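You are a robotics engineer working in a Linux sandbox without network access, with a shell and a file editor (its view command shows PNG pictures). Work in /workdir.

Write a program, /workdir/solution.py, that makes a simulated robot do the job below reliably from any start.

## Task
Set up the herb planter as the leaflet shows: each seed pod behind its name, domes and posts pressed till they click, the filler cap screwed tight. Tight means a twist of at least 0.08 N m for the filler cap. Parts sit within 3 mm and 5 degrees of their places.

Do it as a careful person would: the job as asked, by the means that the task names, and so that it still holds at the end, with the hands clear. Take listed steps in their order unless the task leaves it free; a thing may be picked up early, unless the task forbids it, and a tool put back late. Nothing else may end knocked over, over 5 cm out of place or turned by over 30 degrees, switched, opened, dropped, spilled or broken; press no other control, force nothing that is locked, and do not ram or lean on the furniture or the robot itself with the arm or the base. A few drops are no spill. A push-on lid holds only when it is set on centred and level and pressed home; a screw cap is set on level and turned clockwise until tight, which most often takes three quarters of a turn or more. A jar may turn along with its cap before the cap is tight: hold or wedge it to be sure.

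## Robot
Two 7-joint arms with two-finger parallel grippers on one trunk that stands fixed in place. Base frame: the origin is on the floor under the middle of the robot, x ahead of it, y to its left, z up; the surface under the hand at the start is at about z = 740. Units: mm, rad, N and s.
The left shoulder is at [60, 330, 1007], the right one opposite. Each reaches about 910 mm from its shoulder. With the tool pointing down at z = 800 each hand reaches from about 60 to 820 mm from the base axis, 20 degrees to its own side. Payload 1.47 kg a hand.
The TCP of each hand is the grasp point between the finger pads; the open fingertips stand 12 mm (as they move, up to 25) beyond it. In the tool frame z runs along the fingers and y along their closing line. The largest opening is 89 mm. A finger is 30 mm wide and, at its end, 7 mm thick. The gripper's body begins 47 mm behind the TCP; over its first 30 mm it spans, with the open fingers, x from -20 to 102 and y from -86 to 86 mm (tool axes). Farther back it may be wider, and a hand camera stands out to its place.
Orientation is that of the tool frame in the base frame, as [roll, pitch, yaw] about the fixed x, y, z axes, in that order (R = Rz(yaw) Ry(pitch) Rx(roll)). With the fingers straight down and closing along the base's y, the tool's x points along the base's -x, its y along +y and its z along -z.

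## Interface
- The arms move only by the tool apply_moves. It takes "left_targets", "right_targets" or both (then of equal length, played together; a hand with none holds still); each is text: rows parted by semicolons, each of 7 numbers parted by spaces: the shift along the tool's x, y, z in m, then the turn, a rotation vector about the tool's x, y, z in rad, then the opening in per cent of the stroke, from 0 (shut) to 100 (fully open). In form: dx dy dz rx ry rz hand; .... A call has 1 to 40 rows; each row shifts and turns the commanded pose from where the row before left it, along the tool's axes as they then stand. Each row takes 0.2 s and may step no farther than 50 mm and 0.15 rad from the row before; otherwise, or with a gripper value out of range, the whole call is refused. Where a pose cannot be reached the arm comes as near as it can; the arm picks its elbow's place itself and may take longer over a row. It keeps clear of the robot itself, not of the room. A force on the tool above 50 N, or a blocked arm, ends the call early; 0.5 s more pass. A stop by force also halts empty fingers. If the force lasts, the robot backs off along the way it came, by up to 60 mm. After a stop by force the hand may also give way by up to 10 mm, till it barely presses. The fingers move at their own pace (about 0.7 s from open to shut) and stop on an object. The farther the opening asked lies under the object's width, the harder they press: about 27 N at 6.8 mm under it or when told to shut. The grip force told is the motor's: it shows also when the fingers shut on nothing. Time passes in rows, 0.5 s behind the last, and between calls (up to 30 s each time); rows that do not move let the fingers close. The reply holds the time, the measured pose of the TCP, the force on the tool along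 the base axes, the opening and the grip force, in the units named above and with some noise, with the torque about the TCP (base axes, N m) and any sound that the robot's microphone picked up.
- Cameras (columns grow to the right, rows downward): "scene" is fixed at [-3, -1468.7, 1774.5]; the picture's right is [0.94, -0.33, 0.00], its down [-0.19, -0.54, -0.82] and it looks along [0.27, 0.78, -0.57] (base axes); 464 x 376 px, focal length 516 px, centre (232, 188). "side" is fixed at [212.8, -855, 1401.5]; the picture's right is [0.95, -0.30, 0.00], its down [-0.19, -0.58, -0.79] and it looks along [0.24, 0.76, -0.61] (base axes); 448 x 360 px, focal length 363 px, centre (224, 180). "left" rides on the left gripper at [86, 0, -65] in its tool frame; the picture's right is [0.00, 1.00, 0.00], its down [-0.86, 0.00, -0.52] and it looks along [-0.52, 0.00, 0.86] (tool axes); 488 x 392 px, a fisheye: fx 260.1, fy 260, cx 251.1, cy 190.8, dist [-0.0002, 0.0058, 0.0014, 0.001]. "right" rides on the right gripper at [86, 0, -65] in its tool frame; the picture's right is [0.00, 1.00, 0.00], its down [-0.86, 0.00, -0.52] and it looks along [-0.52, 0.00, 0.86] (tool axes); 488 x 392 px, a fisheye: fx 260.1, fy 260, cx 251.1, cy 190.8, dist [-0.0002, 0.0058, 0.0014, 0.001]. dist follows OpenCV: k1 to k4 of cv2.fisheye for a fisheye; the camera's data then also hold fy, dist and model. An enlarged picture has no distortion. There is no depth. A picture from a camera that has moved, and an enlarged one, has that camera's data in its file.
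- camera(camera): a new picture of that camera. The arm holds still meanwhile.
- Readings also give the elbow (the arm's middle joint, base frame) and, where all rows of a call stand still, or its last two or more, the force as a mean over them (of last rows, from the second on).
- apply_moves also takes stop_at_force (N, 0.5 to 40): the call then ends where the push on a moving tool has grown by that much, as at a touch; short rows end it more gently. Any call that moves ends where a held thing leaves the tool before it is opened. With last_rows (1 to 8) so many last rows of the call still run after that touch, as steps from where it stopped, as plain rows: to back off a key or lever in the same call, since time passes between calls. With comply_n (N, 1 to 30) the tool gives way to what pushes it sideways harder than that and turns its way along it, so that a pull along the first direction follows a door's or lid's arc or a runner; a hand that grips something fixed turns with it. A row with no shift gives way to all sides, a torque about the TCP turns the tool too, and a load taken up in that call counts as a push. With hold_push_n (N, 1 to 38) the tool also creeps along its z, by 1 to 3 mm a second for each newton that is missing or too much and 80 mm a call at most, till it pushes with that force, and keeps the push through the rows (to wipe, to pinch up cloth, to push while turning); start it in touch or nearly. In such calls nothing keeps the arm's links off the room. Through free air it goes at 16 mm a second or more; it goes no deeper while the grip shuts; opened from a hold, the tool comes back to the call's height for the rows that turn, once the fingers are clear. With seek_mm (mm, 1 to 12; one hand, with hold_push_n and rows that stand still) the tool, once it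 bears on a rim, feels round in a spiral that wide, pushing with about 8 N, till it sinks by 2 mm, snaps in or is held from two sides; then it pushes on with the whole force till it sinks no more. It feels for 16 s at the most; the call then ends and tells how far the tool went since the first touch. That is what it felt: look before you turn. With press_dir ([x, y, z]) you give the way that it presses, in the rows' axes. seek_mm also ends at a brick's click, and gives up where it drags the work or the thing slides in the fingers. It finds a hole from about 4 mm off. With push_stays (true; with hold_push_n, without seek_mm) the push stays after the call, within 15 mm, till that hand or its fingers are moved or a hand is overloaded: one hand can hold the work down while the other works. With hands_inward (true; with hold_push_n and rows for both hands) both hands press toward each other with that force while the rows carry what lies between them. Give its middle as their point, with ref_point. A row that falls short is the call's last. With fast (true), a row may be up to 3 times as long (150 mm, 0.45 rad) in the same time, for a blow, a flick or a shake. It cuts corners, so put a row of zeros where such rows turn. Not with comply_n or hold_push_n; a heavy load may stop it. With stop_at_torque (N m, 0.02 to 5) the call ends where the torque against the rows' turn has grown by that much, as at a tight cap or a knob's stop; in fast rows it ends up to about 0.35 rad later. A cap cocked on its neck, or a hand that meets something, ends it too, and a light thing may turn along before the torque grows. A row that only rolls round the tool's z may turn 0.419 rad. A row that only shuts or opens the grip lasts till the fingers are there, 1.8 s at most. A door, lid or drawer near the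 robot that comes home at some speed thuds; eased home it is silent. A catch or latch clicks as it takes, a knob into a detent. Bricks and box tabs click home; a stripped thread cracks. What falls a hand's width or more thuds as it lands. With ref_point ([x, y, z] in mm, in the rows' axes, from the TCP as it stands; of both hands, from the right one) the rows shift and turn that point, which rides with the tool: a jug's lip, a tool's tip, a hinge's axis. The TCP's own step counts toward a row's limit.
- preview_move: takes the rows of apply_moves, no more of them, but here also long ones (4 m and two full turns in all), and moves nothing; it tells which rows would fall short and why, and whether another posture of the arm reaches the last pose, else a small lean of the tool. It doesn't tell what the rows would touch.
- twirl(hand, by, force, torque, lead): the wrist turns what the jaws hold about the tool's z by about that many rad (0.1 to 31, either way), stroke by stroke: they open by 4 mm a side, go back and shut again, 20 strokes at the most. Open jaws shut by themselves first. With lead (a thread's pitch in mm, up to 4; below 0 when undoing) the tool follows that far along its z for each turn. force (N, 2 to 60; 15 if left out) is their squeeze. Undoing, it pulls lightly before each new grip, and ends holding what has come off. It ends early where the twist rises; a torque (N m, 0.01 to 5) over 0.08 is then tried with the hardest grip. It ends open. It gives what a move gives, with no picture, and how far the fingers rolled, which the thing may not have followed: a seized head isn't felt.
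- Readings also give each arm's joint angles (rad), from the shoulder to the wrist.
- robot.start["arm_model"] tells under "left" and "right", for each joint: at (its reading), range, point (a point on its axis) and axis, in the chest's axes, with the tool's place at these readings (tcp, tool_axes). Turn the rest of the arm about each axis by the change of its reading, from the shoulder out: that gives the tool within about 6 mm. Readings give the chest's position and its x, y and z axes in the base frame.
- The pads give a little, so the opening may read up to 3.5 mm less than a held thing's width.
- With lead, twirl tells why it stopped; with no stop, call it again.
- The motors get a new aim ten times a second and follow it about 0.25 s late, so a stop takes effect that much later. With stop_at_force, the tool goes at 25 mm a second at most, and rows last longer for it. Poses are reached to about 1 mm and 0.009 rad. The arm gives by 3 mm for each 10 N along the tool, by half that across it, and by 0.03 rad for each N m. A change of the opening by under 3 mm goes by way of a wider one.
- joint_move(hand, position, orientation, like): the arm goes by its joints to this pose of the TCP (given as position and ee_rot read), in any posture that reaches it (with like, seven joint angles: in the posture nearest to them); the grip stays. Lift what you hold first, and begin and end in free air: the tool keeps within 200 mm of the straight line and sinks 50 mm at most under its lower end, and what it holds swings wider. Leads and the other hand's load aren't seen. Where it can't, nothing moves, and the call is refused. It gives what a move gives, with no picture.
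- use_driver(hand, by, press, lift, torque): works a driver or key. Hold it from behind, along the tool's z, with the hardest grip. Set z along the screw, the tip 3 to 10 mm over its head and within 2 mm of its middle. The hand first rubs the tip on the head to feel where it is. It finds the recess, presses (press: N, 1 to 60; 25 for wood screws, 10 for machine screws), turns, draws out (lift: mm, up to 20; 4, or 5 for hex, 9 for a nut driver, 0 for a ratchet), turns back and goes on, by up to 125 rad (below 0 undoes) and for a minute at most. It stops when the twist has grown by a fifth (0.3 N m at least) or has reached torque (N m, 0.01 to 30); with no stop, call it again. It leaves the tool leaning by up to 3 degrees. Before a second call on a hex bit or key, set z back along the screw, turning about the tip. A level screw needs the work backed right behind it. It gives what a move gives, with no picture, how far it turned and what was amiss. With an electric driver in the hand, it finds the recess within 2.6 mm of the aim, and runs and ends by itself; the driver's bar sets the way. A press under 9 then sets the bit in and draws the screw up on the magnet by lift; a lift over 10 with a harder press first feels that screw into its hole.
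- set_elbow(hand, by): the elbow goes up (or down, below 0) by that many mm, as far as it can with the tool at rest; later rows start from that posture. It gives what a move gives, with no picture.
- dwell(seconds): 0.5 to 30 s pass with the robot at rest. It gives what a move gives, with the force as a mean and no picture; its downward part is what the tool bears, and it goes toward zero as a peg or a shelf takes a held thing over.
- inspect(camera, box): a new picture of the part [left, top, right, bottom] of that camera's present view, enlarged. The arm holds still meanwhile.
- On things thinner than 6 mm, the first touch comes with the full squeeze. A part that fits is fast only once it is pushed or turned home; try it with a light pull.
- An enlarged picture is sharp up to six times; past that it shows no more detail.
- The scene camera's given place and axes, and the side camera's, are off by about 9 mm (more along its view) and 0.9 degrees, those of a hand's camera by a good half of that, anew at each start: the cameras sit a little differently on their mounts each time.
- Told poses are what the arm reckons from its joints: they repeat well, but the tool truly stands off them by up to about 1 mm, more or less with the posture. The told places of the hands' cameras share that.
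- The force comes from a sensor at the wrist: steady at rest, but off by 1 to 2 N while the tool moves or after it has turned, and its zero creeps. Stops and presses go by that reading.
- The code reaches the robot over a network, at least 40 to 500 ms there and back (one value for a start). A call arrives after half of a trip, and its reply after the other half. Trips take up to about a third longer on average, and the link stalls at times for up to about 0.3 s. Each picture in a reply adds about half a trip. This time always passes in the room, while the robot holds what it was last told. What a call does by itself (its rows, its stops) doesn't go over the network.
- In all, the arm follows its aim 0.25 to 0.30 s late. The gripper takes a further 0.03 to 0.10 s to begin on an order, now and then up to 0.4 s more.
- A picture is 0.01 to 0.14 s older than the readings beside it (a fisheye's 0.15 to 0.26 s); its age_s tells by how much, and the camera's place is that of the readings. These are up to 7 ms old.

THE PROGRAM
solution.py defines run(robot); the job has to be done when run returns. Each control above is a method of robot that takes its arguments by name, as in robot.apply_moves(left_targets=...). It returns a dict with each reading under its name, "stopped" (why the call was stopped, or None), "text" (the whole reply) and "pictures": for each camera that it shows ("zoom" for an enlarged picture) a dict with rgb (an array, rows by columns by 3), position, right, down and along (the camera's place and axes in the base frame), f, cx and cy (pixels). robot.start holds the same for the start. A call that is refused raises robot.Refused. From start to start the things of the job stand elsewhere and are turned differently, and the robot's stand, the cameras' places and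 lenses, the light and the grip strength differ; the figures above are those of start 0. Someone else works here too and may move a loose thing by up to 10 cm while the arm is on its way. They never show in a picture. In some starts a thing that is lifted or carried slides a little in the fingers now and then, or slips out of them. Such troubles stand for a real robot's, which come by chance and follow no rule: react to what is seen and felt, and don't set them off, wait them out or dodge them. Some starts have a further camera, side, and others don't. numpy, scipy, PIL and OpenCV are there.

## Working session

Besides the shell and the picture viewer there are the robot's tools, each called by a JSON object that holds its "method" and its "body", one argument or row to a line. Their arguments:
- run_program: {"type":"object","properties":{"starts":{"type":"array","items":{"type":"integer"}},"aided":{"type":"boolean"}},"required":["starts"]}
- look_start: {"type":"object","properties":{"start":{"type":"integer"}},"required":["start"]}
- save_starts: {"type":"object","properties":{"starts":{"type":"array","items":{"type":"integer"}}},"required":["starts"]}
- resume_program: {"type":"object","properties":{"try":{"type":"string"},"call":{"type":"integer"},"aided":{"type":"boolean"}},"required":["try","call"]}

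Start 0 reads:
time: 0.0
left_position: [349.1, 176.1, 1107.2]
left_ee_rot: [3.14, -0.002, 3.14]
left_ft_force: [0.0, 0.0, 0.0]
left_wrist_torque: [0.0, 0.0, 0.0]
left_gripper_width: 88.8
left_grasp_force: 0.0
left_joint angles: [1.089, -0.562, -0.421, 2.098, -0.22, 1.566, -2.416]
left_elbow: [25.9, 442.0, 1281.1]
right_position: [444.4, -128.4, 1008.0]
right_ee_rot: [-3.142, 0.0, 3.142]
right_ft_force: [0.0, 0.0, 0.0]
right_wrist_torque: [0.0, 0.0, 0.0]
right_gripper_width: 88.8
right_grasp_force: 0.2
right_joint angles: [0.82, -0.15, -0.318, 2.077, -0.051, 1.208, -2.618]
right_elbow: [75.9, -337.1, 1303.8]
chest position: [0.1, -0.0, 1007.0]
chest axes: [[1.0, 0.0, 0.0], [0.0, 1.0, 0.0], [0.0, 0.0, 1.0]]
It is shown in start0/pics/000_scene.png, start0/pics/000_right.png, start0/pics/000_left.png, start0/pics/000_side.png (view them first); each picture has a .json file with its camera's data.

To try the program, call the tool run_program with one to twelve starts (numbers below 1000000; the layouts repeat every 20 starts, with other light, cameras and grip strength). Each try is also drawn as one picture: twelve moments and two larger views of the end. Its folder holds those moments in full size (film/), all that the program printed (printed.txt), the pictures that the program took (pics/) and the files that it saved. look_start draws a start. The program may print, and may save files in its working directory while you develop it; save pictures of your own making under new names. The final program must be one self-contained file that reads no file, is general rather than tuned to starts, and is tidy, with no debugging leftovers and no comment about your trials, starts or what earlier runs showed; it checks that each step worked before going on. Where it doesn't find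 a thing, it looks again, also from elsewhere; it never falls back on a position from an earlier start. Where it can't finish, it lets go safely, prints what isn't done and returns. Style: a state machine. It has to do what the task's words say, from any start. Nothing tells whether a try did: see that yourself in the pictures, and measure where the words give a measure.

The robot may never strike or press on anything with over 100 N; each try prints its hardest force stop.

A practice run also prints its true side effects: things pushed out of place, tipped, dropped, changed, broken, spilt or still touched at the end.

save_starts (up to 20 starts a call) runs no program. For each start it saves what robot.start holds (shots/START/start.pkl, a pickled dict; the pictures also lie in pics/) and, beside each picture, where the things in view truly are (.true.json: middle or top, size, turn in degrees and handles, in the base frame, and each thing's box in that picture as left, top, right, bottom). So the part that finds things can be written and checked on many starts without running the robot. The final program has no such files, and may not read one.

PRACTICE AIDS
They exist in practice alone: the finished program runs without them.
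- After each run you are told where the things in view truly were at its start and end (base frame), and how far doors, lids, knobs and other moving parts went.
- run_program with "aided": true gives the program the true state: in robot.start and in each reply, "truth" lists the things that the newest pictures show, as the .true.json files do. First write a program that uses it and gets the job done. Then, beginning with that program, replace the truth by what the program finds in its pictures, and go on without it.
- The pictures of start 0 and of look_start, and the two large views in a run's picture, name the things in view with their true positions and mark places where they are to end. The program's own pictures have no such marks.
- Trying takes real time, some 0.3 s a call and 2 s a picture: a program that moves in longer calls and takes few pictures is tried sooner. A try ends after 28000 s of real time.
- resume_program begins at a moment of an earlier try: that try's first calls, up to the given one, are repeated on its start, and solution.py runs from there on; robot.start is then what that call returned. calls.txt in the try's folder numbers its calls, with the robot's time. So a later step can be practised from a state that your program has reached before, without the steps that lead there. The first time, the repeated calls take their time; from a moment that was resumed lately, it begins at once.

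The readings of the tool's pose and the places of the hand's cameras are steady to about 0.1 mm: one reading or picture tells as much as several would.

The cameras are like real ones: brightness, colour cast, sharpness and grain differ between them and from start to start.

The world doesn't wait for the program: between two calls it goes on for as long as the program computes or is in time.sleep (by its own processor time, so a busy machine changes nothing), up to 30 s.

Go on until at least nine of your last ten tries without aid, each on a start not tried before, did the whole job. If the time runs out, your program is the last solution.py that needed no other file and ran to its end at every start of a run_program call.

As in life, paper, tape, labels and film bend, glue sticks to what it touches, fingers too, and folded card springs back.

```bash
cd /workdir; ls -laR . | head -60; cat start0/pics/*.json; nproc; free -g; python3 -c "import cv2, scipy, numpy; print(cv2.__version__, scipy.__version__, numpy.__version__)"
```

```text
.:
total 16
drwxr-xr-x  4 agent agent 4096 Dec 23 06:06 .
drwxr-xr-x 22 root  root  4096 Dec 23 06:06 ..
drwxr-xr-x  2 agent agent 4096 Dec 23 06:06 pics
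drwxr-xr-x  3 agent agent 4096 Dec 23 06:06 start0

./pics:
total 8
drwxr-xr-x 2 agent agent 4096 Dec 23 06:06 .
drwxr-xr-x 4 agent agent 4096 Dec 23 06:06 ..

./start0:
total 12
drwxr-xr-x 3 agent agent 4096 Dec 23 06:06 .
drwxr-xr-x 4 agent agent 4096 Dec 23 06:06 ..
drwxr-xr-x 2 agent agent 4096 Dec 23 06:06 pics

./start0/pics:
total 1188
drwxr-xr-x 2 agent agent   4096 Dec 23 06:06 .
drwxr-xr-x 3 agent agent   4096 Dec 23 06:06 ..
-rw-r--r-- 1 agent agent    267 Jan  1  1970 000_left.json
-rw-r--r-- 1 agent agent 306499 Jan  1  1970 000_left.png
-rw-r--r-- 1 agent agent    271 Jan  1  1970 000_right.json
-rw-r--r-- 1 agent agent 333316 Jan  1  1970 000_right.png
-rw-r--r-- 1 agent agent    197 Jan  1  1970 000_scene.json
-rw-r--r-- 1 agent agent 293161 Jan  1  1970 000_scene.png
-rw-r--r-- 1 agent agent    194 Jan  1  1970 000_side.json
-rw-r--r-- 1 agent agent 251469 Jan  1  1970 000_side.png
{"position": [263.2, 177.4, 1172.5], "right": [0.001, 1.0, 0.0003], "down": [0.8561, -0.001, 0.5168], "along": [0.5168, -0.0002, -0.8561], "f": 260.1, "cx": 251.1, "cy": 190.8, "fy": 260.0, "dist": [-0.0002, 0.0058, 0.0014, 0.001], "model": "fisheye", "age_s": 0.232}{"position": [357.5, -128.0, 1072.0], "right": [-0.0018, 1.0, -0.0016], "down": [0.8557, 0.0024, 0.5175], "along": [0.5175, -0.0005, -0.8557], "f": 260.1, "cx": 251.1, "cy": 190.8, "fy": 260.0, "dist": [-0.0002, 0.0058, 0.0014, 0.001], "model": "fisheye", "age_s": 0.195}{"position": [-3.0, -1468.7, 1774.5], "right": [0.9435, -0.3314, 0.0], "down": [-0.1888, -0.5374, -0.8219], "along": [0.2724, 0.7755, -0.5696], "f": 516.5, "cx": 232.0, "cy": 188.0, "age_s": 0.091}{"position": [212.8, -855.0, 1401.5], "right": [0.9524, -0.3049, 0.0], "down": [-0.1857, -0.58, -0.7932], "along": [0.2418, 0.7554, -0.609], "f": 363.0, "cx":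 224.0, "cy": 180.0, "age_s": 0.081}2
               total        used        free      shared  buff/cache   available
Mem:               3           0           3           0           0           3
Swap:              0           0           0
4.12.0 1.16.1 2.3.5
```

View /workdir/start0/pics/000_scene.png

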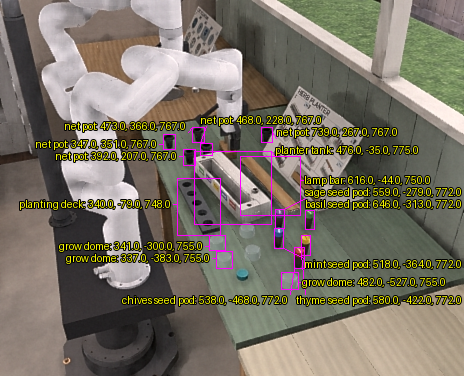

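View /workdir/start0/pics/000_right.png

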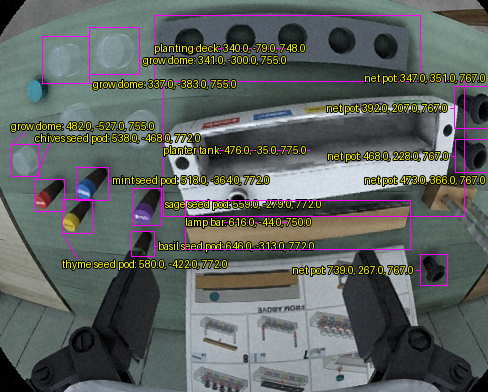

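View /workdir/start0/pics/000_left.png

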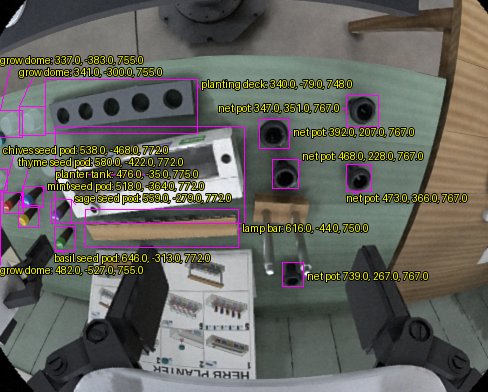

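View /workdir/start0/pics/000_side.png

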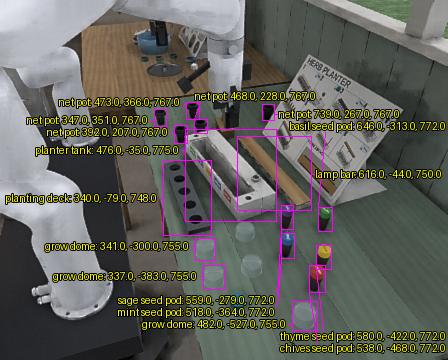

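{"method": "save_starts", "body": {
  "starts": [0,1,2,3,4,5,6,7,8,9,10,11,12,13,14,15,16,17,18,19]
}}

```text
shots/0: start.pkl, pics/000_scene.true.json, pics/000_right.true.json, pics/000_left.true.json, pics/000_side.true.json
shots/1: start.pkl, pics/000_scene.true.json, pics/000_right.true.json, pics/000_left.true.json, pics/000_side.true.json
shots/2: start.pkl, pics/000_scene.true.json, pics/000_right.true.json, pics/000_left.true.json, pics/000_side.true.json
shots/3: start.pkl, pics/000_scene.true.json, pics/000_right.true.json, pics/000_left.true.json, pics/000_side.true.json
shots/4: start.pkl, pics/000_scene.true.json, pics/000_right.true.json, pics/000_left.true.json, pics/000_side.true.json
shots/5: start.pkl, pics/000_scene.true.json, pics/000_right.true.json, pics/000_left.true.json, pics/000_side.true.json
shots/6: start.pkl, pics/000_scene.true.json, pics/000_right.true.json, pics/000_left.true.json, pics/000_side.true.json
shots/7: start.pkl, pics/000_scene.true.json, pics/000_right.true.json, pics/000_left.true.json, pics/000_side.true.json
shots/8: start.pkl, pics/000_scene.true.json, pics/000_right.true.json, pics/000_left.true.json, pics/000_side.true.json
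shots/9: start.pkl, pics/000_scene.true.json, pics/000_right.true.json, pics/000_left.true.json, pics/000_side.true.json
shots/10: start.pkl, pics/000_scene.true.json, pics/000_right.true.json, pics/000_left.true.json, pics/000_side.true.json
shots/11: start.pkl, pics/000_scene.true.json, pics/000_right.true.json, pics/000_left.true.json, pics/000_side.true.json
shots/12: start.pkl, pics/000_scene.true.json, pics/000_right.true.json, pics/000_left.true.json, pics/000_side.true.json
shots/13: start.pkl, pics/000_scene.true.json, pics/000_right.true.json, pics/000_left.true.json, pics/000_side.true.json
shots/14: start.pkl, pics/000_scene.true.json, pics/000_right.true.json, pics/000_left.true.json, pics/000_side.true.json
shots/15: start.pkl, pics/000_scene.true.json, pics/000_right.true.json, pics/000_left.true.json, pics/000_side.true.json
shots/16: start.pkl, pics/000_scene.true.json, pics/000_right.true.json, pics/000_left.true.json, pics/000_side.true.json
shots/17: start.pkl, pics/000_scene.true.json, pics/000_right.true.json, pics/000_left.true.json, pics/000_side.true.json
shots/18: start.pkl, pics/000_scene.true.json, pics/000_right.true.json, pics/000_left.true.json, pics/000_side.true.json
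shots/19: start.pkl, pics/000_scene.true.json, pics/000_right.true.json, pics/000_left.true.json, pics/000_side.true.json
```

{"method": "look_start", "body": {
  "start": 1
}}

```text
time: 0.0
left_position: [404.7, 348.6, 1053.7]
left_ee_rot: [-3.137, 0.004, -3.138]
left_ft_force: [0.0, 0.0, 0.0]
left_wrist_torque: [0.0, 0.0, 0.0]
left_gripper_width: 88.7
left_grasp_force: 0.0
left_joint angles: [-1.082, -0.691, 0.742, 2.204, 0.452, 1.492, 2.641]
left_elbow: [18.0, 174.9, 1257.0]
right_position: [384.7, -71.5, 1070.6]
right_ee_rot: [-3.142, 0.0, -3.142]
right_ft_force: [0.0, 0.0, 0.0]
right_wrist_torque: [0.0, 0.0, 0.0]
right_gripper_width: 88.7
right_grasp_force: 0.1
right_joint angles: [0.658, -0.216, 0.014, 1.972, 0.002, 1.386, -2.471]
right_elbow: [50.1, -337.1, 1304.1]
chest position: [-0.0, -0.1, 1007.1]
chest axes: [[1.0, -0.0002, 0.0], [0.0002, 1.0, 0.0], [0.0, 0.0, 1.0]]
pictures: runs/002_start1/pics/000_scene.png, runs/002_start1/pics/000_right.png, runs/002_start1/pics/000_left.png, runs/002_start1/pics/000_side.png
```

```bash
cd /workdir; cat shots/0/pics/000_scene.true.json; echo; cat shots/0/pics/000_right.true.json | head -c 5000; echo; python3 -c "
import pickle
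s=pickle.load(open('shots/0/start.pkl','rb'))
for k,v in s.items():
    if k!='pictures': print(k,':',v)
for k,v in s['pictures'].items(): print(k,{a:(b if a!='rgb' else b.shape) for a,b in v.items()})
"
```

```text
{"time_s": 0.0, "things": [{"name": "planter tank", "centre": [476.0, -35.0, 775.0], "size": [372.0, 110.0, 70.0], "yaw": -81.0, "tilt": 0, "foot_top_z": [740.0, 810.0], "box": [194, 151, 271, 224]}, {"name": "planting deck", "centre": [340.0, -79.0, 748.0], "size": [308.0, 58.0, 16.0], "yaw": -89.0, "tilt": 0, "foot_top_z": [740.0, 756.0], "box": [177, 178, 220, 235]}, {"name": "net pot", "centre": [347.0, 351.0, 767.0], "size": [47.0, 45.0, 54.0], "yaw": -176.0, "tilt": 0, "foot_top_z": [740.0, 793.0], "box": [163, 134, 175, 149]}, {"name": "basil seed pod", "centre": [646.0, -313.0, 772.0], "size": [27.0, 27.0, 63.0], "yaw": -74.0, "tilt": 0, "foot_top_z": [740.0, 803.0], "box": [305, 210, 314, 229]}, {"name": "net pot", "centre": [473.0, 366.0, 767.0], "size": [47.0, 45.0, 54.0], "yaw": -14.0, "tilt": 0, "foot_top_z": [740.0, 793.0], "box": [192, 127, 204, 142]}, {"name": "sage seed pod", "centre": [559.0, -279.0, 772.0], "size": [27.0, 27.0, 63.0], "yaw": -101.0, "tilt": 0, "foot_top_z": [740.0, 803.0], "box": [275, 209, 284, 228]}, {"name": "net pot", "centre": [392.0, 207.0, 767.0], "size": [47.0, 45.0, 54.0], "yaw": 179.0, "tilt": 0, "foot_top_z": [740.0, 793.0], "box": [183, 149, 195, 165]}, {"name": "thyme seed pod", "centre": [580.0, -422.0, 772.0], "size": [27.0, 27.0, 63.0], "yaw": -99.0, "tilt": 0, "foot_top_z": [740.0, 803.0], "box": [301, 235, 310, 255]}, {"name": "net pot", "centre": [739.0, 267.0, 767.0], "size": [47.0, 45.0, 54.0], "yaw": 35.0, "tilt": 0, "foot_top_z": [740.0, 793.0], "box": [261, 127, 272, 142]}, {"name": "mint seed pod",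 "centre": [518.0, -364.0, 772.0], "size": [27.0, 27.0, 63.0], "yaw": -112.0, "tilt": 0, "foot_top_z": [740.0, 803.0], "box": [274, 228, 283, 248]}, {"name": "net pot", "centre": [468.0, 228.0, 767.0], "size": [47.0, 45.0, 54.0], "yaw": -25.0, "tilt": 0, "foot_top_z": [740.0, 793.0], "box": [200, 143, 212, 155]}, {"name": "chives seed pod", "centre": [538.0, -468.0, 772.0], "size": [27.0, 27.0, 63.0], "yaw": -92.0, "tilt": 0, "foot_top_z": [740.0, 803.0], "box": [294, 247, 304, 268]}, {"name": "lamp bar", "centre": [616.0, -44.0, 750.0], "size": [372.0, 48.0, 20.0], "yaw": -84.0, "tilt": 0, "foot_top_z": [740.0, 760.0], "box": [240, 156, 300, 215]}, {"name": "grow dome", "centre": [341.0, -300.0, 755.0], "size": [47.0, 47.0, 31.0], "yaw": -100.0, "tilt": 0, "foot_top_z": [740.0, 771.0], "box": [209, 235, 225, 250]}, {"name": "grow dome", "centre": [337.0, -383.0, 755.0], "size": [47.0, 47.0, 31.0], "yaw": -96.0, "tilt": 0, "foot_top_z": [740.0, 771.0], "box": [216, 251, 232, 268]}, {"name": "grow dome", "centre": [482.0, -527.0, 755.0], "size": [47.0, 47.0, 31.0], "yaw": -74.0, "tilt": 0, "foot_top_z": [740.0, 771.0], "box": [281, 272, 298, 289]}]}
{"time_s": 0.0, "things": [{"name": "planter tank", "centre": [476.0, -35.0, 775.0], "size": [372.0, 110.0, 70.0], "yaw": -81.0, "tilt": 0, "foot_top_z": [740.0, 810.0], "box": [163, 81, 464, 216]}, {"name": "planting deck", "centre": [340.0, -79.0, 748.0], "size": [308.0, 58.0, 16.0], "yaw": -89.0, "tilt": 0, "foot_top_z": [740.0, 756.0], "box": [154, 15, 420, 81]}, {"name": "net pot", "centre": [347.0, 351.0, 767.0], "size": [47.0, 45.0, 54.0], "yaw": -176.0, "tilt": 0, "foot_top_z": [740.0, 793.0], "box": [506, 70, 545, 115]}, {"name": "basil seed pod", "centre": [646.0, -313.0, 772.0], "size": [27.0, 27.0, 63.0], "yaw": -74.0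, "tilt": 0, "foot_top_z": [740.0, 803.0], "box": [131, 231, 154, 256]}, {"name": "net pot", "centre": [473.0, 366.0, 767.0], "size": [47.0, 45.0, 54.0], "yaw": -14.0, "tilt": 0, "foot_top_z": [740.0, 793.0], "box": [498, 147, 527, 176]}, {"name": "sage seed pod", "centre": [559.0, -279.0, 772.0], "size": [27.0, 27.0, 63.0], "yaw": -101.0, "tilt": 0, "foot_top_z": [740.0, 803.0], "box": [132, 188, 161, 225]}, {"name": "net pot", "centre": [392.0, 207.0, 767.0], "size": [47.0, 45.0, 54.0], "yaw": 179.0, "tilt": 0, "foot_top_z": [740.0, 793.0], "box": [454, 86, 496, 128]}, {"name": "thyme seed pod", "centre": [580.0, -422.0, 772.0], "size": [27.0, 27.0, 63.0], "yaw": -99.0, "tilt": 0, "foot_top_z": [740.0, 803.0], "box": [62, 199, 92, 233]}, {"name": "net pot", "centre": [739.0, 267.0, 767.0], "size": [47.0, 45.0, 54.0], "yaw": 35.0, "tilt": 0, "foot_top_z": [740.0, 793.0], "box": [420, 254, 447, 285]}, {"name": "mint seed pod", "centre": [518.0, -364.0, 772.0], "size": [27.0, 27.0, 63.0], "yaw": -112.0, "tilt": 0, "foot_top_z": [740.0, 803.0], "box": [76, 167, 108, 200]}, {"name": "net pot", "centre": [468.0, 228.0, 767.0], "size": [47.0, 45.0, 54.0], "yaw": -25.0, "tilt": 0, "foot_top_z": [740.0, 793.0], "box": [455, 139, 488, 172]}, {"name": "chives seed pod", "centre": [538.0, -468.0, 772.0], "size": [27.0, 27.0, 63.0], "yaw": -92.0, "tilt": 0, "foot_top_z": [740.0, 803.0], "box": [35, 179, 64, 211]}, {"name": "lamp bar", "centre": [616.0, -44.0, 750.0], "size": [372.0, 48.0, 20.0], "yaw": -84.0, "tilt": 0, "foot_top_z": [740.0, 760.0], "box": [185, 200, 410, 249]}, {"name": "grow dome", "centre": [341.0, -300.0, 755.0], "size": [47.0, 47.0, 31.0], "yaw": -100.0, "tilt": 0, "foot_top_z": [740.0, 771.0], "box": [89, 27, 139, 74]}, {"name": "grow dome", "centre": [337.0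, -383.0, 755.0], "size": [47.0, 47.0, 31.0], "yaw": -96.0, "tilt": 0, "foot_top_z": [740.0, 771.0], "box": [42, 36, 89, 83]}, {"name": "grow dome", "centre": [482.0, -527.0, 755.0], "size": [47.0, 47.0, 31.0], "yaw": -74.0, "tilt": 0, "foot_top_z": [740.0, 771.0], "box": [11, 144, 39, 176]}]}
stopped : None
text : time: 0.0
left_position: [349.1, 176.1, 1107.2]
left_ee_rot: [3.14, -0.002, 3.14]
left_ft_force: [0.0, 0.0, 0.0]
left_wrist_torque: [0.0, 0.0, 0.0]
left_gripper_width: 88.8
left_grasp_force: 0.0
left_joint angles: [1.089, -0.562, -0.421, 2.098, -0.22, 1.566, -2.416]
left_elbow: [25.9, 442.0, 1281.1]
right_position: [444.4, -128.4, 1008.0]
right_ee_rot: [-3.142, 0.0, 3.142]
right_ft_force: [0.0, 0.0, 0.0]
right_wrist_torque: [0.0, 0.0, 0.0]
right_gripper_width: 88.8
right_grasp_force: 0.2
right_joint angles: [0.82, -0.15, -0.318, 2.077, -0.051, 1.208, -2.618]
right_elbow: [75.9, -337.1, 1303.8]
chest position: [0.1, -0.0, 1007.0]
chest axes: [[1.0, 0.0, 0.0], [0.0, 1.0, 0.0], [0.0, 0.0, 1.0]]
time : 0.0
left_position : [349.1, 176.1, 1107.2]
left_ee_rot : [3.14, -0.002, 3.14]
left_ft_force : [0.0, 0.0, 0.0]
left_wrist_torque : [0.0, 0.0, 0.0]
left_gripper_width : 88.8
left_grasp_force : 0.0
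left_joint angles : [1.089, -0.562, -0.421, 2.098, -0.22, 1.566, -2.416]
left_elbow : [25.9, 442.0, 1281.1]
right_position : [444.4, -128.4, 1008.0]
right_ee_rot : [-3.142, 0.0, 3.142]
right_ft_force : [0.0, 0.0, 0.0]
right_wrist_torque : [0.0, 0.0, 0.0]
right_gripper_width : 88.8
right_grasp_force : 0.2
right_joint angles : [0.82, -0.15, -0.318, 2.077, -0.051, 1.208, -2.618]
right_elbow : [75.9, -337.1, 1303.8]
chest position : [0.1, -0.0, 1007.0]
chest axes : [[1.0, 0.0, 0.0], [0.0, 1.0, 0.0], [0.0, 0.0, 1.0]]
arm_model : {'left': {'at': [1.08926, -0.56147, -0.4208, 2.09806, -0.21939, 1.56643, -2.41536], 'range': [[-3.05433, 3.05433], [-2.02458, 2.05949], [-3.05433, 3.05433], [-0.05236, 3.15905], [-3.05433, 3.05433], [-1.65806, 3.10669], [-3.05433, 3.05433]], 'point': [[60.0, 330.0, 0.0], [60.0, 330.0, 0.0], [-12.3, 468.2, 248.0], [25.5, 442.2, 273.5], [292.7, 226.5, 347.1], [292.7, 226.5, 347.1], [349.3, 176.0, 250.0]], 'axis': [[0.0, 0.0, -1.0], [0.8863, 0.4632, 0.0], [0.2466, -0.4718, -0.8465], [0.6488, 0.7293, -0.2175], [-0.7462, 0.6657, 0.006], [0.6657, 0.7462, 0.0002], [0.001, -0.0012, 1.0]], 'slides': [False, False, False, False, False, False, False], 'tcp': [349.1, 176.2, 100.2], 'tool_axes': [[-1.0, 0.0021, 0.001], [0.0021, 1.0, 0.0012], [-0.001, 0.0012, -1.0]]}, 'right': {'at': [0.82118, -0.14975, -0.31748, 2.07677, -0.05009, 1.20812, -2.61747], 'range': [[-3.05433, 3.05433], [-2.02458, 2.05949], [-3.05433, 3.05433], [-0.05236, 3.15905], [-3.05433, 3.05433], [-1.65806, 3.10669], [-3.05433, 3.05433]], 'point': [[60.0, -330.0, 0.0], [60.0, -330.0, 0.0], [30.2, -362.0, 289.7], [75.8, -337.1, 297.2], [378.6, -166.3, 247.8], [378.6, -166.3, 247.8], [444.4, -128.2, 150.8]], 'axis': [[0.0, 0.0, 1.0], [-0.7319, 0.6814, 0.0], [-0.1017, -0.1092, 0.9888], [-0.485, 0.8733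, 0.0466], [0.809, 0.4683, -0.3553], [-0.501, 0.8654, -0.0002], [-0.0004, -0.0004, -1.0]], 'slides': [False, False, False, False, False, False, False], 'tcp': [444.3, -128.3, 1.0], 'tool_axes': [[-1.0, -0.0007, 0.0004], [-0.0007, 1.0, -0.0004], [-0.0004, -0.0004, -1.0]]}}
scene {'position': array([   -3. , -1468.7,  1774.5]), 'right': array([ 0.9435, -0.3314,  0.    ]), 'down': array([-0.1888, -0.5374, -0.8219]), 'along': array([ 0.2724,  0.7755, -0.5696]), 'f': 516.5, 'cx': 232.0, 'cy': 188.0, 'age_s': 0.091, 'rgb': (376, 464, 3)}
right {'position': array([ 357.5, -128. , 1072. ]), 'right': array([-0.0018,  1.    , -0.0016]), 'down': array([0.8557, 0.0024, 0.5175]), 'along': array([ 5.175e-01, -5.000e-04, -8.557e-01]), 'f': 260.1, 'cx': 251.1, 'cy': 190.8, 'fy': 260.0, 'dist': array([-0.0002,  0.0058,  0.0014,  0.001 ]), 'model': 'fisheye', 'age_s': 0.195, 'rgb': (392, 488, 3)}
left {'position': array([ 263.2,  177.4, 1172.5]), 'right': array([1.e-03, 1.e+00, 3.e-04]), 'down': array([ 0.8561, -0.001 ,  0.5168]), 'along': array([ 5.168e-01, -2.000e-04, -8.561e-01]), 'f': 260.1, 'cx': 251.1, 'cy': 190.8, 'fy': 260.0, 'dist': array([-0.0002,  0.0058,  0.0014,  0.001 ]), 'model': 'fisheye', 'age_s': 0.232, 'rgb': (392, 488, 3)}
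side {'position': array([ 212.8, -855. , 1401.5]), 'right': array([ 0.9524, -0.3049,  0.    ]), 'down': array([-0.1857, -0.58  , -0.7932]), 'along': array([ 0.2418,  0.7554, -0.609 ]), 'f': 363.0, 'cx': 224.0, 'cy': 180.0, 'age_s': 0.081, 'rgb': (360, 448, 3)}
```

View /workdir/runs/002_start1/pics/000_side.png

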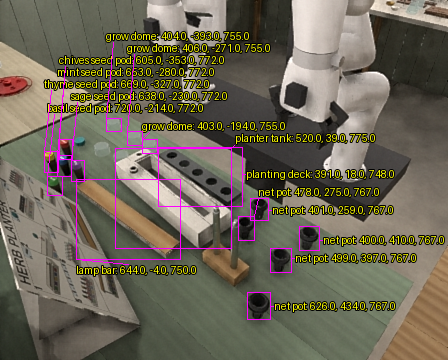

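```bash
cd /workdir; mkdir -p dev; cat > dev/sheet.py <<'E'
import pickle, numpy as np, cv2, json, glob
for cam in ['right','left','scene']:
    ims=[]
    for i in range(20):
        s=pickle.load(open(f'shots/{i}/start.pkl','rb'))
        im=cv2.resize(s['pictures'][cam]['rgb'],(488,392)).copy()
        cv2.putText(im,str(i),(5,25),0,0.9,(255,255,0),2)
        ims.append(im)
    for h in range(2):
        sub=ims[h*10:h*10+10]+[np.zeros_like(ims[0])]*2
        sh=np.vstack([np.hstack(sub[r*4:r*4+4]) for r in range(3)])
        cv2.imwrite(f'dev/sheet_{cam}{h}.png',sh[...,::-1])
for i in range(20):
    th={}
    for f in glob.glob(f'shots/{i}/pics/*.true.json'):
        for t in json.load(open(f))['things']:
            th[(t['name'],tuple(t['centre']))]=t
    s=pickle.load(open(f'shots/{i}/start.pkl','rb'))
    print('==',i,s['left_position'],s['right_position'],s['chest position'],list(s['pictures']))
    for k in sorted(th):
        t=th[k]
        if i<3 or t['name'] in('planter tank','planting deck','lamp bar') or 'post' in t['name'] or 'cap' in t['name']:
            print('  ',t['name'],t['centre'],t['size'],t['yaw'],t['foot_top_z'], {a:b for a,b in t.items() if a not in('name','centre','size','yaw','foot_top_z','box','tilt')})
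E
python3 dev/sheet.py
```

```text
== 0 [349.1, 176.1, 1107.2] [444.4, -128.4, 1008.0] [0.1, -0.0, 1007.0] ['scene', 'right', 'left', 'side']
   basil seed pod [646.0, -313.0, 772.0] [27.0, 27.0, 63.0] -74.0 [740.0, 803.0] {}
   chives seed pod [538.0, -468.0, 772.0] [27.0, 27.0, 63.0] -92.0 [740.0, 803.0] {}
   grow dome [337.0, -383.0, 755.0] [47.0, 47.0, 31.0] -96.0 [740.0, 771.0] {}
   grow dome [341.0, -300.0, 755.0] [47.0, 47.0, 31.0] -100.0 [740.0, 771.0] {}
   grow dome [482.0, -527.0, 755.0] [47.0, 47.0, 31.0] -74.0 [740.0, 771.0] {}
   lamp bar [616.0, -44.0, 750.0] [372.0, 48.0, 20.0] -84.0 [740.0, 760.0] {}
   mint seed pod [518.0, -364.0, 772.0] [27.0, 27.0, 63.0] -112.0 [740.0, 803.0] {}
   net pot [347.0, 351.0, 767.0] [47.0, 45.0, 54.0] -176.0 [740.0, 793.0] {}
   net pot [392.0, 207.0, 767.0] [47.0, 45.0, 54.0] 179.0 [740.0, 793.0] {}
   net pot [468.0, 228.0, 767.0] [47.0, 45.0, 54.0] -25.0 [740.0, 793.0] {}
   net pot [473.0, 366.0, 767.0] [47.0, 45.0, 54.0] -14.0 [740.0, 793.0] {}
   net pot [739.0, 267.0, 767.0] [47.0, 45.0, 54.0] 35.0 [740.0, 793.0] {}
   planter tank [476.0, -35.0, 775.0] [372.0, 110.0, 70.0] -81.0 [740.0, 810.0] {}
   planting deck [340.0, -79.0, 748.0] [308.0, 58.0, 16.0] -89.0 [740.0, 756.0] {}
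   sage seed pod [559.0, -279.0, 772.0] [27.0, 27.0, 63.0] -101.0 [740.0, 803.0] {}
   thyme seed pod [580.0, -422.0, 772.0] [27.0, 27.0, 63.0] -99.0 [740.0, 803.0] {}
== 1 [404.7, 348.6, 1053.7] [384.7, -71.5, 1070.6] [-0.0, -0.1, 1007.1] ['scene', 'right', 'left', 'side']
   basil seed pod [720.0, -214.0, 772.0] [27.0, 27.0, 63.0] -83.0 [740.0, 803.0] {}
   chives seed pod [605.0, -353.0, 772.0] [27.0, 27.0, 63.0] -86.0 [740.0, 803.0] {}
   grow dome [403.0, -194.0, 755.0] [47.0, 47.0, 31.0] 83.0 [740.0, 771.0] {}
   grow dome [404.0, -393.0, 755.0] [47.0, 47.0, 31.0] -72.0 [740.0, 771.0] {}
   grow dome [406.0, -271.0, 755.0] [47.0, 47.0, 31.0] 0.0 [740.0, 771.0] {}
   lamp bar [644.0, -4.0, 750.0] [372.0, 48.0, 20.0] 92.0 [740.0, 760.0] {}
   mint seed pod [653.0, -280.0, 772.0] [27.0, 27.0, 63.0] -91.0 [740.0, 803.0] {}
   net pot [400.0, 410.0, 767.0] [47.0, 45.0, 54.0] -67.0 [740.0, 793.0] {}
   net pot [401.0, 259.0, 767.0] [47.0, 45.0, 54.0] 44.0 [740.0, 793.0] {}
   net pot [478.0, 275.0, 767.0] [47.0, 45.0, 54.0] -105.0 [740.0, 793.0] {}
   net pot [499.0, 397.0, 767.0] [47.0, 45.0, 54.0] -121.0 [740.0, 793.0] {}
   net pot [626.0, 434.0, 767.0] [47.0, 45.0, 54.0] 122.0 [740.0, 793.0] {}
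   planter tank [520.0, 39.0, 775.0] [372.0, 110.0, 70.0] -94.0 [740.0, 810.0] {}
   planting deck [391.0, 18.0, 748.0] [308.0, 58.0, 16.0] -92.0 [740.0, 756.0] {}
   sage seed pod [638.0, -230.0, 772.0] [27.0, 27.0, 63.0] -109.0 [740.0, 803.0] {}
   thyme seed pod [669.0, -327.0, 772.0] [27.0, 27.0, 63.0] -67.0 [740.0, 803.0] {}
== 2 [388.9, 250.4, 1048.5] [379.0, -99.0, 1084.0] [-0.1, 0.1, 1007.1] ['scene', 'right', 'left', 'side']
   basil seed pod [652.0, -314.0, 772.0] [27.0, 27.0, 63.0] -100.0 [740.0, 803.0] {}
   chives seed pod [610.0, -450.0, 772.0] [27.0, 27.0, 63.0] -95.0 [740.0, 803.0] {}
   grow dome [425.0, -463.0, 755.0] [47.0, 47.0, 31.0] -80.0 [740.0, 771.0] {}
   grow dome [425.0, -279.0, 755.0] [47.0, 47.0, 31.0] 83.0 [740.0, 771.0] {}
   grow dome [426.0, -393.0, 755.0] [47.0, 47.0, 31.0] -98.0 [740.0, 771.0] {}
   lamp bar [648.0, -41.0, 750.0] [372.0, 48.0, 20.0] -93.0 [740.0, 760.0] {}
   mint seed pod [637.0, -392.0, 772.0] [27.0, 27.0, 63.0] -107.0 [740.0, 803.0] {}
   net pot [394.0, 269.0, 767.0] [47.0, 45.0, 54.0] -76.0 [740.0, 793.0] {}
   net pot [421.0, 170.0, 767.0] [47.0, 45.0, 54.0] 110.0 [740.0, 793.0] {}
   net pot [426.0, 358.0, 767.0] [47.0, 45.0, 54.0] 2.0 [740.0, 793.0] {}
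   net pot [569.0, 220.0, 767.0] [47.0, 45.0, 54.0] 111.0 [740.0, 793.0] {}
   net pot [641.0, 361.0, 767.0] [47.0, 45.0, 54.0] -49.0 [740.0, 793.0] {}
   planter tank [540.0, -29.0, 775.0] [372.0, 110.0, 70.0] -89.0 [740.0, 810.0] {}
   planting deck [407.0, -74.0, 748.0] [308.0, 58.0, 16.0] -89.0 [740.0, 756.0] {}
   sage seed pod [594.0, -300.0, 772.0] [27.0, 27.0, 63.0] -5.0 [740.0, 803.0] {}
   thyme seed pod [748.0, -363.0, 772.0] [27.0, 27.0, 63.0] -86.0 [740.0, 803.0] {}
== 3 [463.2, 266.3, 1058.7] [375.0, -114.6, 1092.9] [0.0, -0.0, 1007.1] ['scene', 'right', 'left', 'side']
   lamp bar [699.0, -103.0, 750.0] [372.0, 48.0, 20.0] 94.0 [740.0, 760.0] {}
   planter tank [555.0, -119.0, 775.0] [372.0, 110.0, 70.0] -91.0 [740.0, 810.0] {}
   planting deck [439.0, -151.0, 748.0] [308.0, 58.0, 16.0] -86.0 [740.0, 756.0] {}
== 4 [436.6, 152.8, 1025.9] [362.0, -149.2, 1103.9] [-0.2, 0.1, 1006.9] ['scene', 'right', 'left', 'side']
   lamp bar [641.0, -105.0, 750.0] [372.0, 48.0, 20.0] -89.0 [740.0, 760.0] {}
   planter tank [519.0, -118.0, 775.0] [372.0, 110.0, 70.0] -95.0 [740.0, 810.0] {}
   planting deck [391.0, -77.0, 748.0] [308.0, 58.0, 16.0] -86.0 [740.0, 756.0] {}
== 5 [366.3, 138.8, 1097.7] [458.1, -659.1, 1094.5] [0.1, 0.1, 1007.0] ['scene', 'right', 'left', 'side']
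   lamp bar [714.0, -79.0, 750.0] [372.0, 48.0, 20.0] -95.0 [740.0, 760.0] {}
   planter tank [559.0, -65.0, 775.0] [372.0, 110.0, 70.0] -89.0 [740.0, 810.0] {}
   planting deck [434.0, -91.0, 748.0] [308.0, 58.0, 16.0] -89.0 [740.0, 756.0] {}
== 6 [377.5, 268.1, 1109.4] [473.3, -126.7, 1021.3] [-0.1, 0.1, 1006.8] ['scene', 'right', 'left', 'side']
   lamp bar [587.0, -13.0, 750.0] [372.0, 48.0, 20.0] -89.0 [740.0, 760.0] {}
   planter tank [431.0, -18.0, 775.0] [372.0, 110.0, 70.0] -84.0 [740.0, 810.0] {}
   planting deck [309.0, -46.0, 748.0] [308.0, 58.0, 16.0] -92.0 [740.0, 756.0] {}
== 7 [365.6, 283.9, 1095.4] [386.1, -64.6, 1098.2] [0.1, -0.1, 1007.0] ['scene', 'right', 'left', 'side']
   lamp bar [641.0, -3.0, 750.0] [372.0, 48.0, 20.0] -88.0 [740.0, 760.0] {}
   planter tank [521.0, -5.0, 775.0] [372.0, 110.0, 70.0] -93.0 [740.0, 810.0] {}
   planting deck [395.0, -30.0, 748.0] [308.0, 58.0, 16.0] -96.0 [740.0, 756.0] {}
== 8 [543.1, 314.0, 1030.6] [374.2, -116.7, 1092.0] [-0.0, -0.1, 1007.0] ['scene', 'right', 'left', 'side']
   lamp bar [565.0, -51.0, 750.0] [372.0, 48.0, 20.0] -94.0 [740.0, 760.0] {}
   planter tank [435.0, -5.0, 775.0] [372.0, 110.0, 70.0] -83.0 [740.0, 810.0] {}
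   planting deck [280.0, 29.0, 748.0] [308.0, 58.0, 16.0] -92.0 [740.0, 756.0] {}
== 9 [388.5, 251.1, 1099.4] [481.6, -103.6, 1018.1] [-0.1, -0.0, 1006.9] ['scene', 'right', 'left', 'side']
   lamp bar [545.0, -79.0, 750.0] [372.0, 48.0, 20.0] -92.0 [740.0, 760.0] {}
   planter tank [432.0, -59.0, 775.0] [372.0, 110.0, 70.0] -88.0 [740.0, 810.0] {}
   planting deck [281.0, -103.0, 748.0] [308.0, 58.0, 16.0] -96.0 [740.0, 756.0] {}
== 10 [368.0, 133.7, 1104.1] [400.6, -232.0, 1033.7] [-0.1, -0.0, 1007.0] ['scene', 'right', 'left', 'side']
   lamp bar [531.0, -79.0, 750.0] [372.0, 48.0, 20.0] -92.0 [740.0, 760.0] {}
   planter tank [420.0, -117.0, 775.0] [372.0, 110.0, 70.0] -90.0 [740.0, 810.0] {}
   planting deck [301.0, -96.0, 748.0] [308.0, 58.0, 16.0] 85.0 [740.0, 756.0] {}
== 11 [357.7, 159.1, 1091.7] [418.6, -198.7, 1044.4] [-0.1, -0.0, 1006.9] ['scene', 'right', 'left', 'side']
   lamp bar [577.0, -143.0, 750.0] [372.0, 48.0, 20.0] 86.0 [740.0, 760.0] {}
   planter tank [441.0, -97.0, 775.0] [372.0, 110.0, 70.0] -92.0 [740.0, 810.0] {}
   planting deck [304.0, -136.0, 748.0] [308.0, 58.0, 16.0] -101.0 [740.0, 756.0] {}
== 12 [459.2, 276.1, 1048.7] [436.0, -154.7, 1063.3] [-0.1, -0.2, 1006.9] ['scene', 'right', 'left', 'side']
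   lamp bar [671.0, -111.0, 750.0] [372.0, 48.0, 20.0] -91.0 [740.0, 760.0] {}
   planter tank [515.0, -33.0, 775.0] [372.0, 110.0, 70.0] -92.0 [740.0, 810.0] {}
   planting deck [378.0, -45.0, 748.0] [308.0, 58.0, 16.0] -87.0 [740.0, 756.0] {}
== 13 [363.1, 147.2, 1093.5] [407.4, -219.5, 1101.7] [0.1, -0.1, 1007.1] ['scene', 'right', 'left', 'side']
   lamp bar [534.0, -106.0, 750.0] [372.0, 48.0, 20.0] -86.0 [740.0, 760.0] {}
   planter tank [402.0, -116.0, 775.0] [372.0, 110.0, 70.0] -90.0 [740.0, 810.0] {}
   planting deck [277.0, -142.0, 748.0] [308.0, 58.0, 16.0] -88.0 [740.0, 756.0] {}
== 14 [437.4, 306.9, 1024.5] [459.3, -57.6, 1009.5] [0.0, 0.1, 1007.1] ['scene', 'right', 'left', 'side']
   lamp bar [713.0, -1.0, 750.0] [372.0, 48.0, 20.0] -95.0 [740.0, 760.0] {}
   planter tank [586.0, 14.0, 775.0] [372.0, 110.0, 70.0] -90.0 [740.0, 810.0] {}
   planting deck [468.0, 13.0, 748.0] [308.0, 58.0, 16.0] -96.0 [740.0, 756.0] {}
== 15 [436.6, 307.9, 1042.7] [433.7, -160.9, 1005.6] [0.0, 0.2, 1007.0] ['scene', 'right', 'left', 'side']
   lamp bar [554.0, -79.0, 750.0] [372.0, 48.0, 20.0] -90.0 [740.0, 760.0] {}
   planter tank [425.0, -3.0, 775.0] [372.0, 110.0, 70.0] -86.0 [740.0, 810.0] {}
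   planting deck [280.0, -87.0, 748.0] [308.0, 58.0, 16.0] -89.0 [740.0, 756.0] {}
== 16 [303.2, 647.9, 1004.5] [443.9, -131.5, 1022.7] [0.2, -0.1, 1007.1] ['scene', 'right', 'left', 'side']
   lamp bar [592.0, 11.0, 750.0] [372.0, 48.0, 20.0] -94.0 [740.0, 760.0] {}
   planter tank [466.0, -10.0, 775.0] [372.0, 110.0, 70.0] -90.0 [740.0, 810.0] {}
   planting deck [331.0, -23.0, 748.0] [308.0, 58.0, 16.0] -91.0 [740.0, 756.0] {}
== 17 [382.1, 260.5, 1106.4] [384.2, -75.9, 1085.6] [0.1, 0.0, 1006.9] ['scene', 'right', 'left', 'side']
   lamp bar [712.0, -59.0, 750.0] [372.0, 48.0, 20.0] -89.0 [740.0, 760.0] {}
   planter tank [593.0, -6.0, 775.0] [372.0, 110.0, 70.0] -86.0 [740.0, 810.0] {}
   planting deck [423.0, -48.0, 748.0] [308.0, 58.0, 16.0] -93.0 [740.0, 756.0] {}
== 18 [441.5, 300.7, 1037.2] [382.3, -84.2, 1057.5] [-0.0, 0.0, 1007.0] ['scene', 'right', 'left', 'side']
   lamp bar [687.0, -40.0, 750.0] [372.0, 48.0, 20.0] -89.0 [740.0, 760.0] {}
   planter tank [558.0, -44.0, 775.0] [372.0, 110.0, 70.0] -86.0 [740.0, 810.0] {}
   planting deck [440.0, -60.0, 748.0] [308.0, 58.0, 16.0] -90.0 [740.0, 756.0] {}
== 19 [421.5, 326.9, 1021.3] [390.9, -31.5, 1049.3] [0.1, 0.1, 1007.0] ['scene', 'right', 'left', 'side']
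   lamp bar [625.0, 21.0, 750.0] [372.0, 48.0, 20.0] -97.0 [740.0, 760.0] {}
   planter tank [481.0, 34.0, 775.0] [372.0, 110.0, 70.0] -95.0 [740.0, 810.0] {}
   planting deck [320.0, 6.0, 748.0] [308.0, 58.0, 16.0] -90.0 [740.0, 756.0] {}
```

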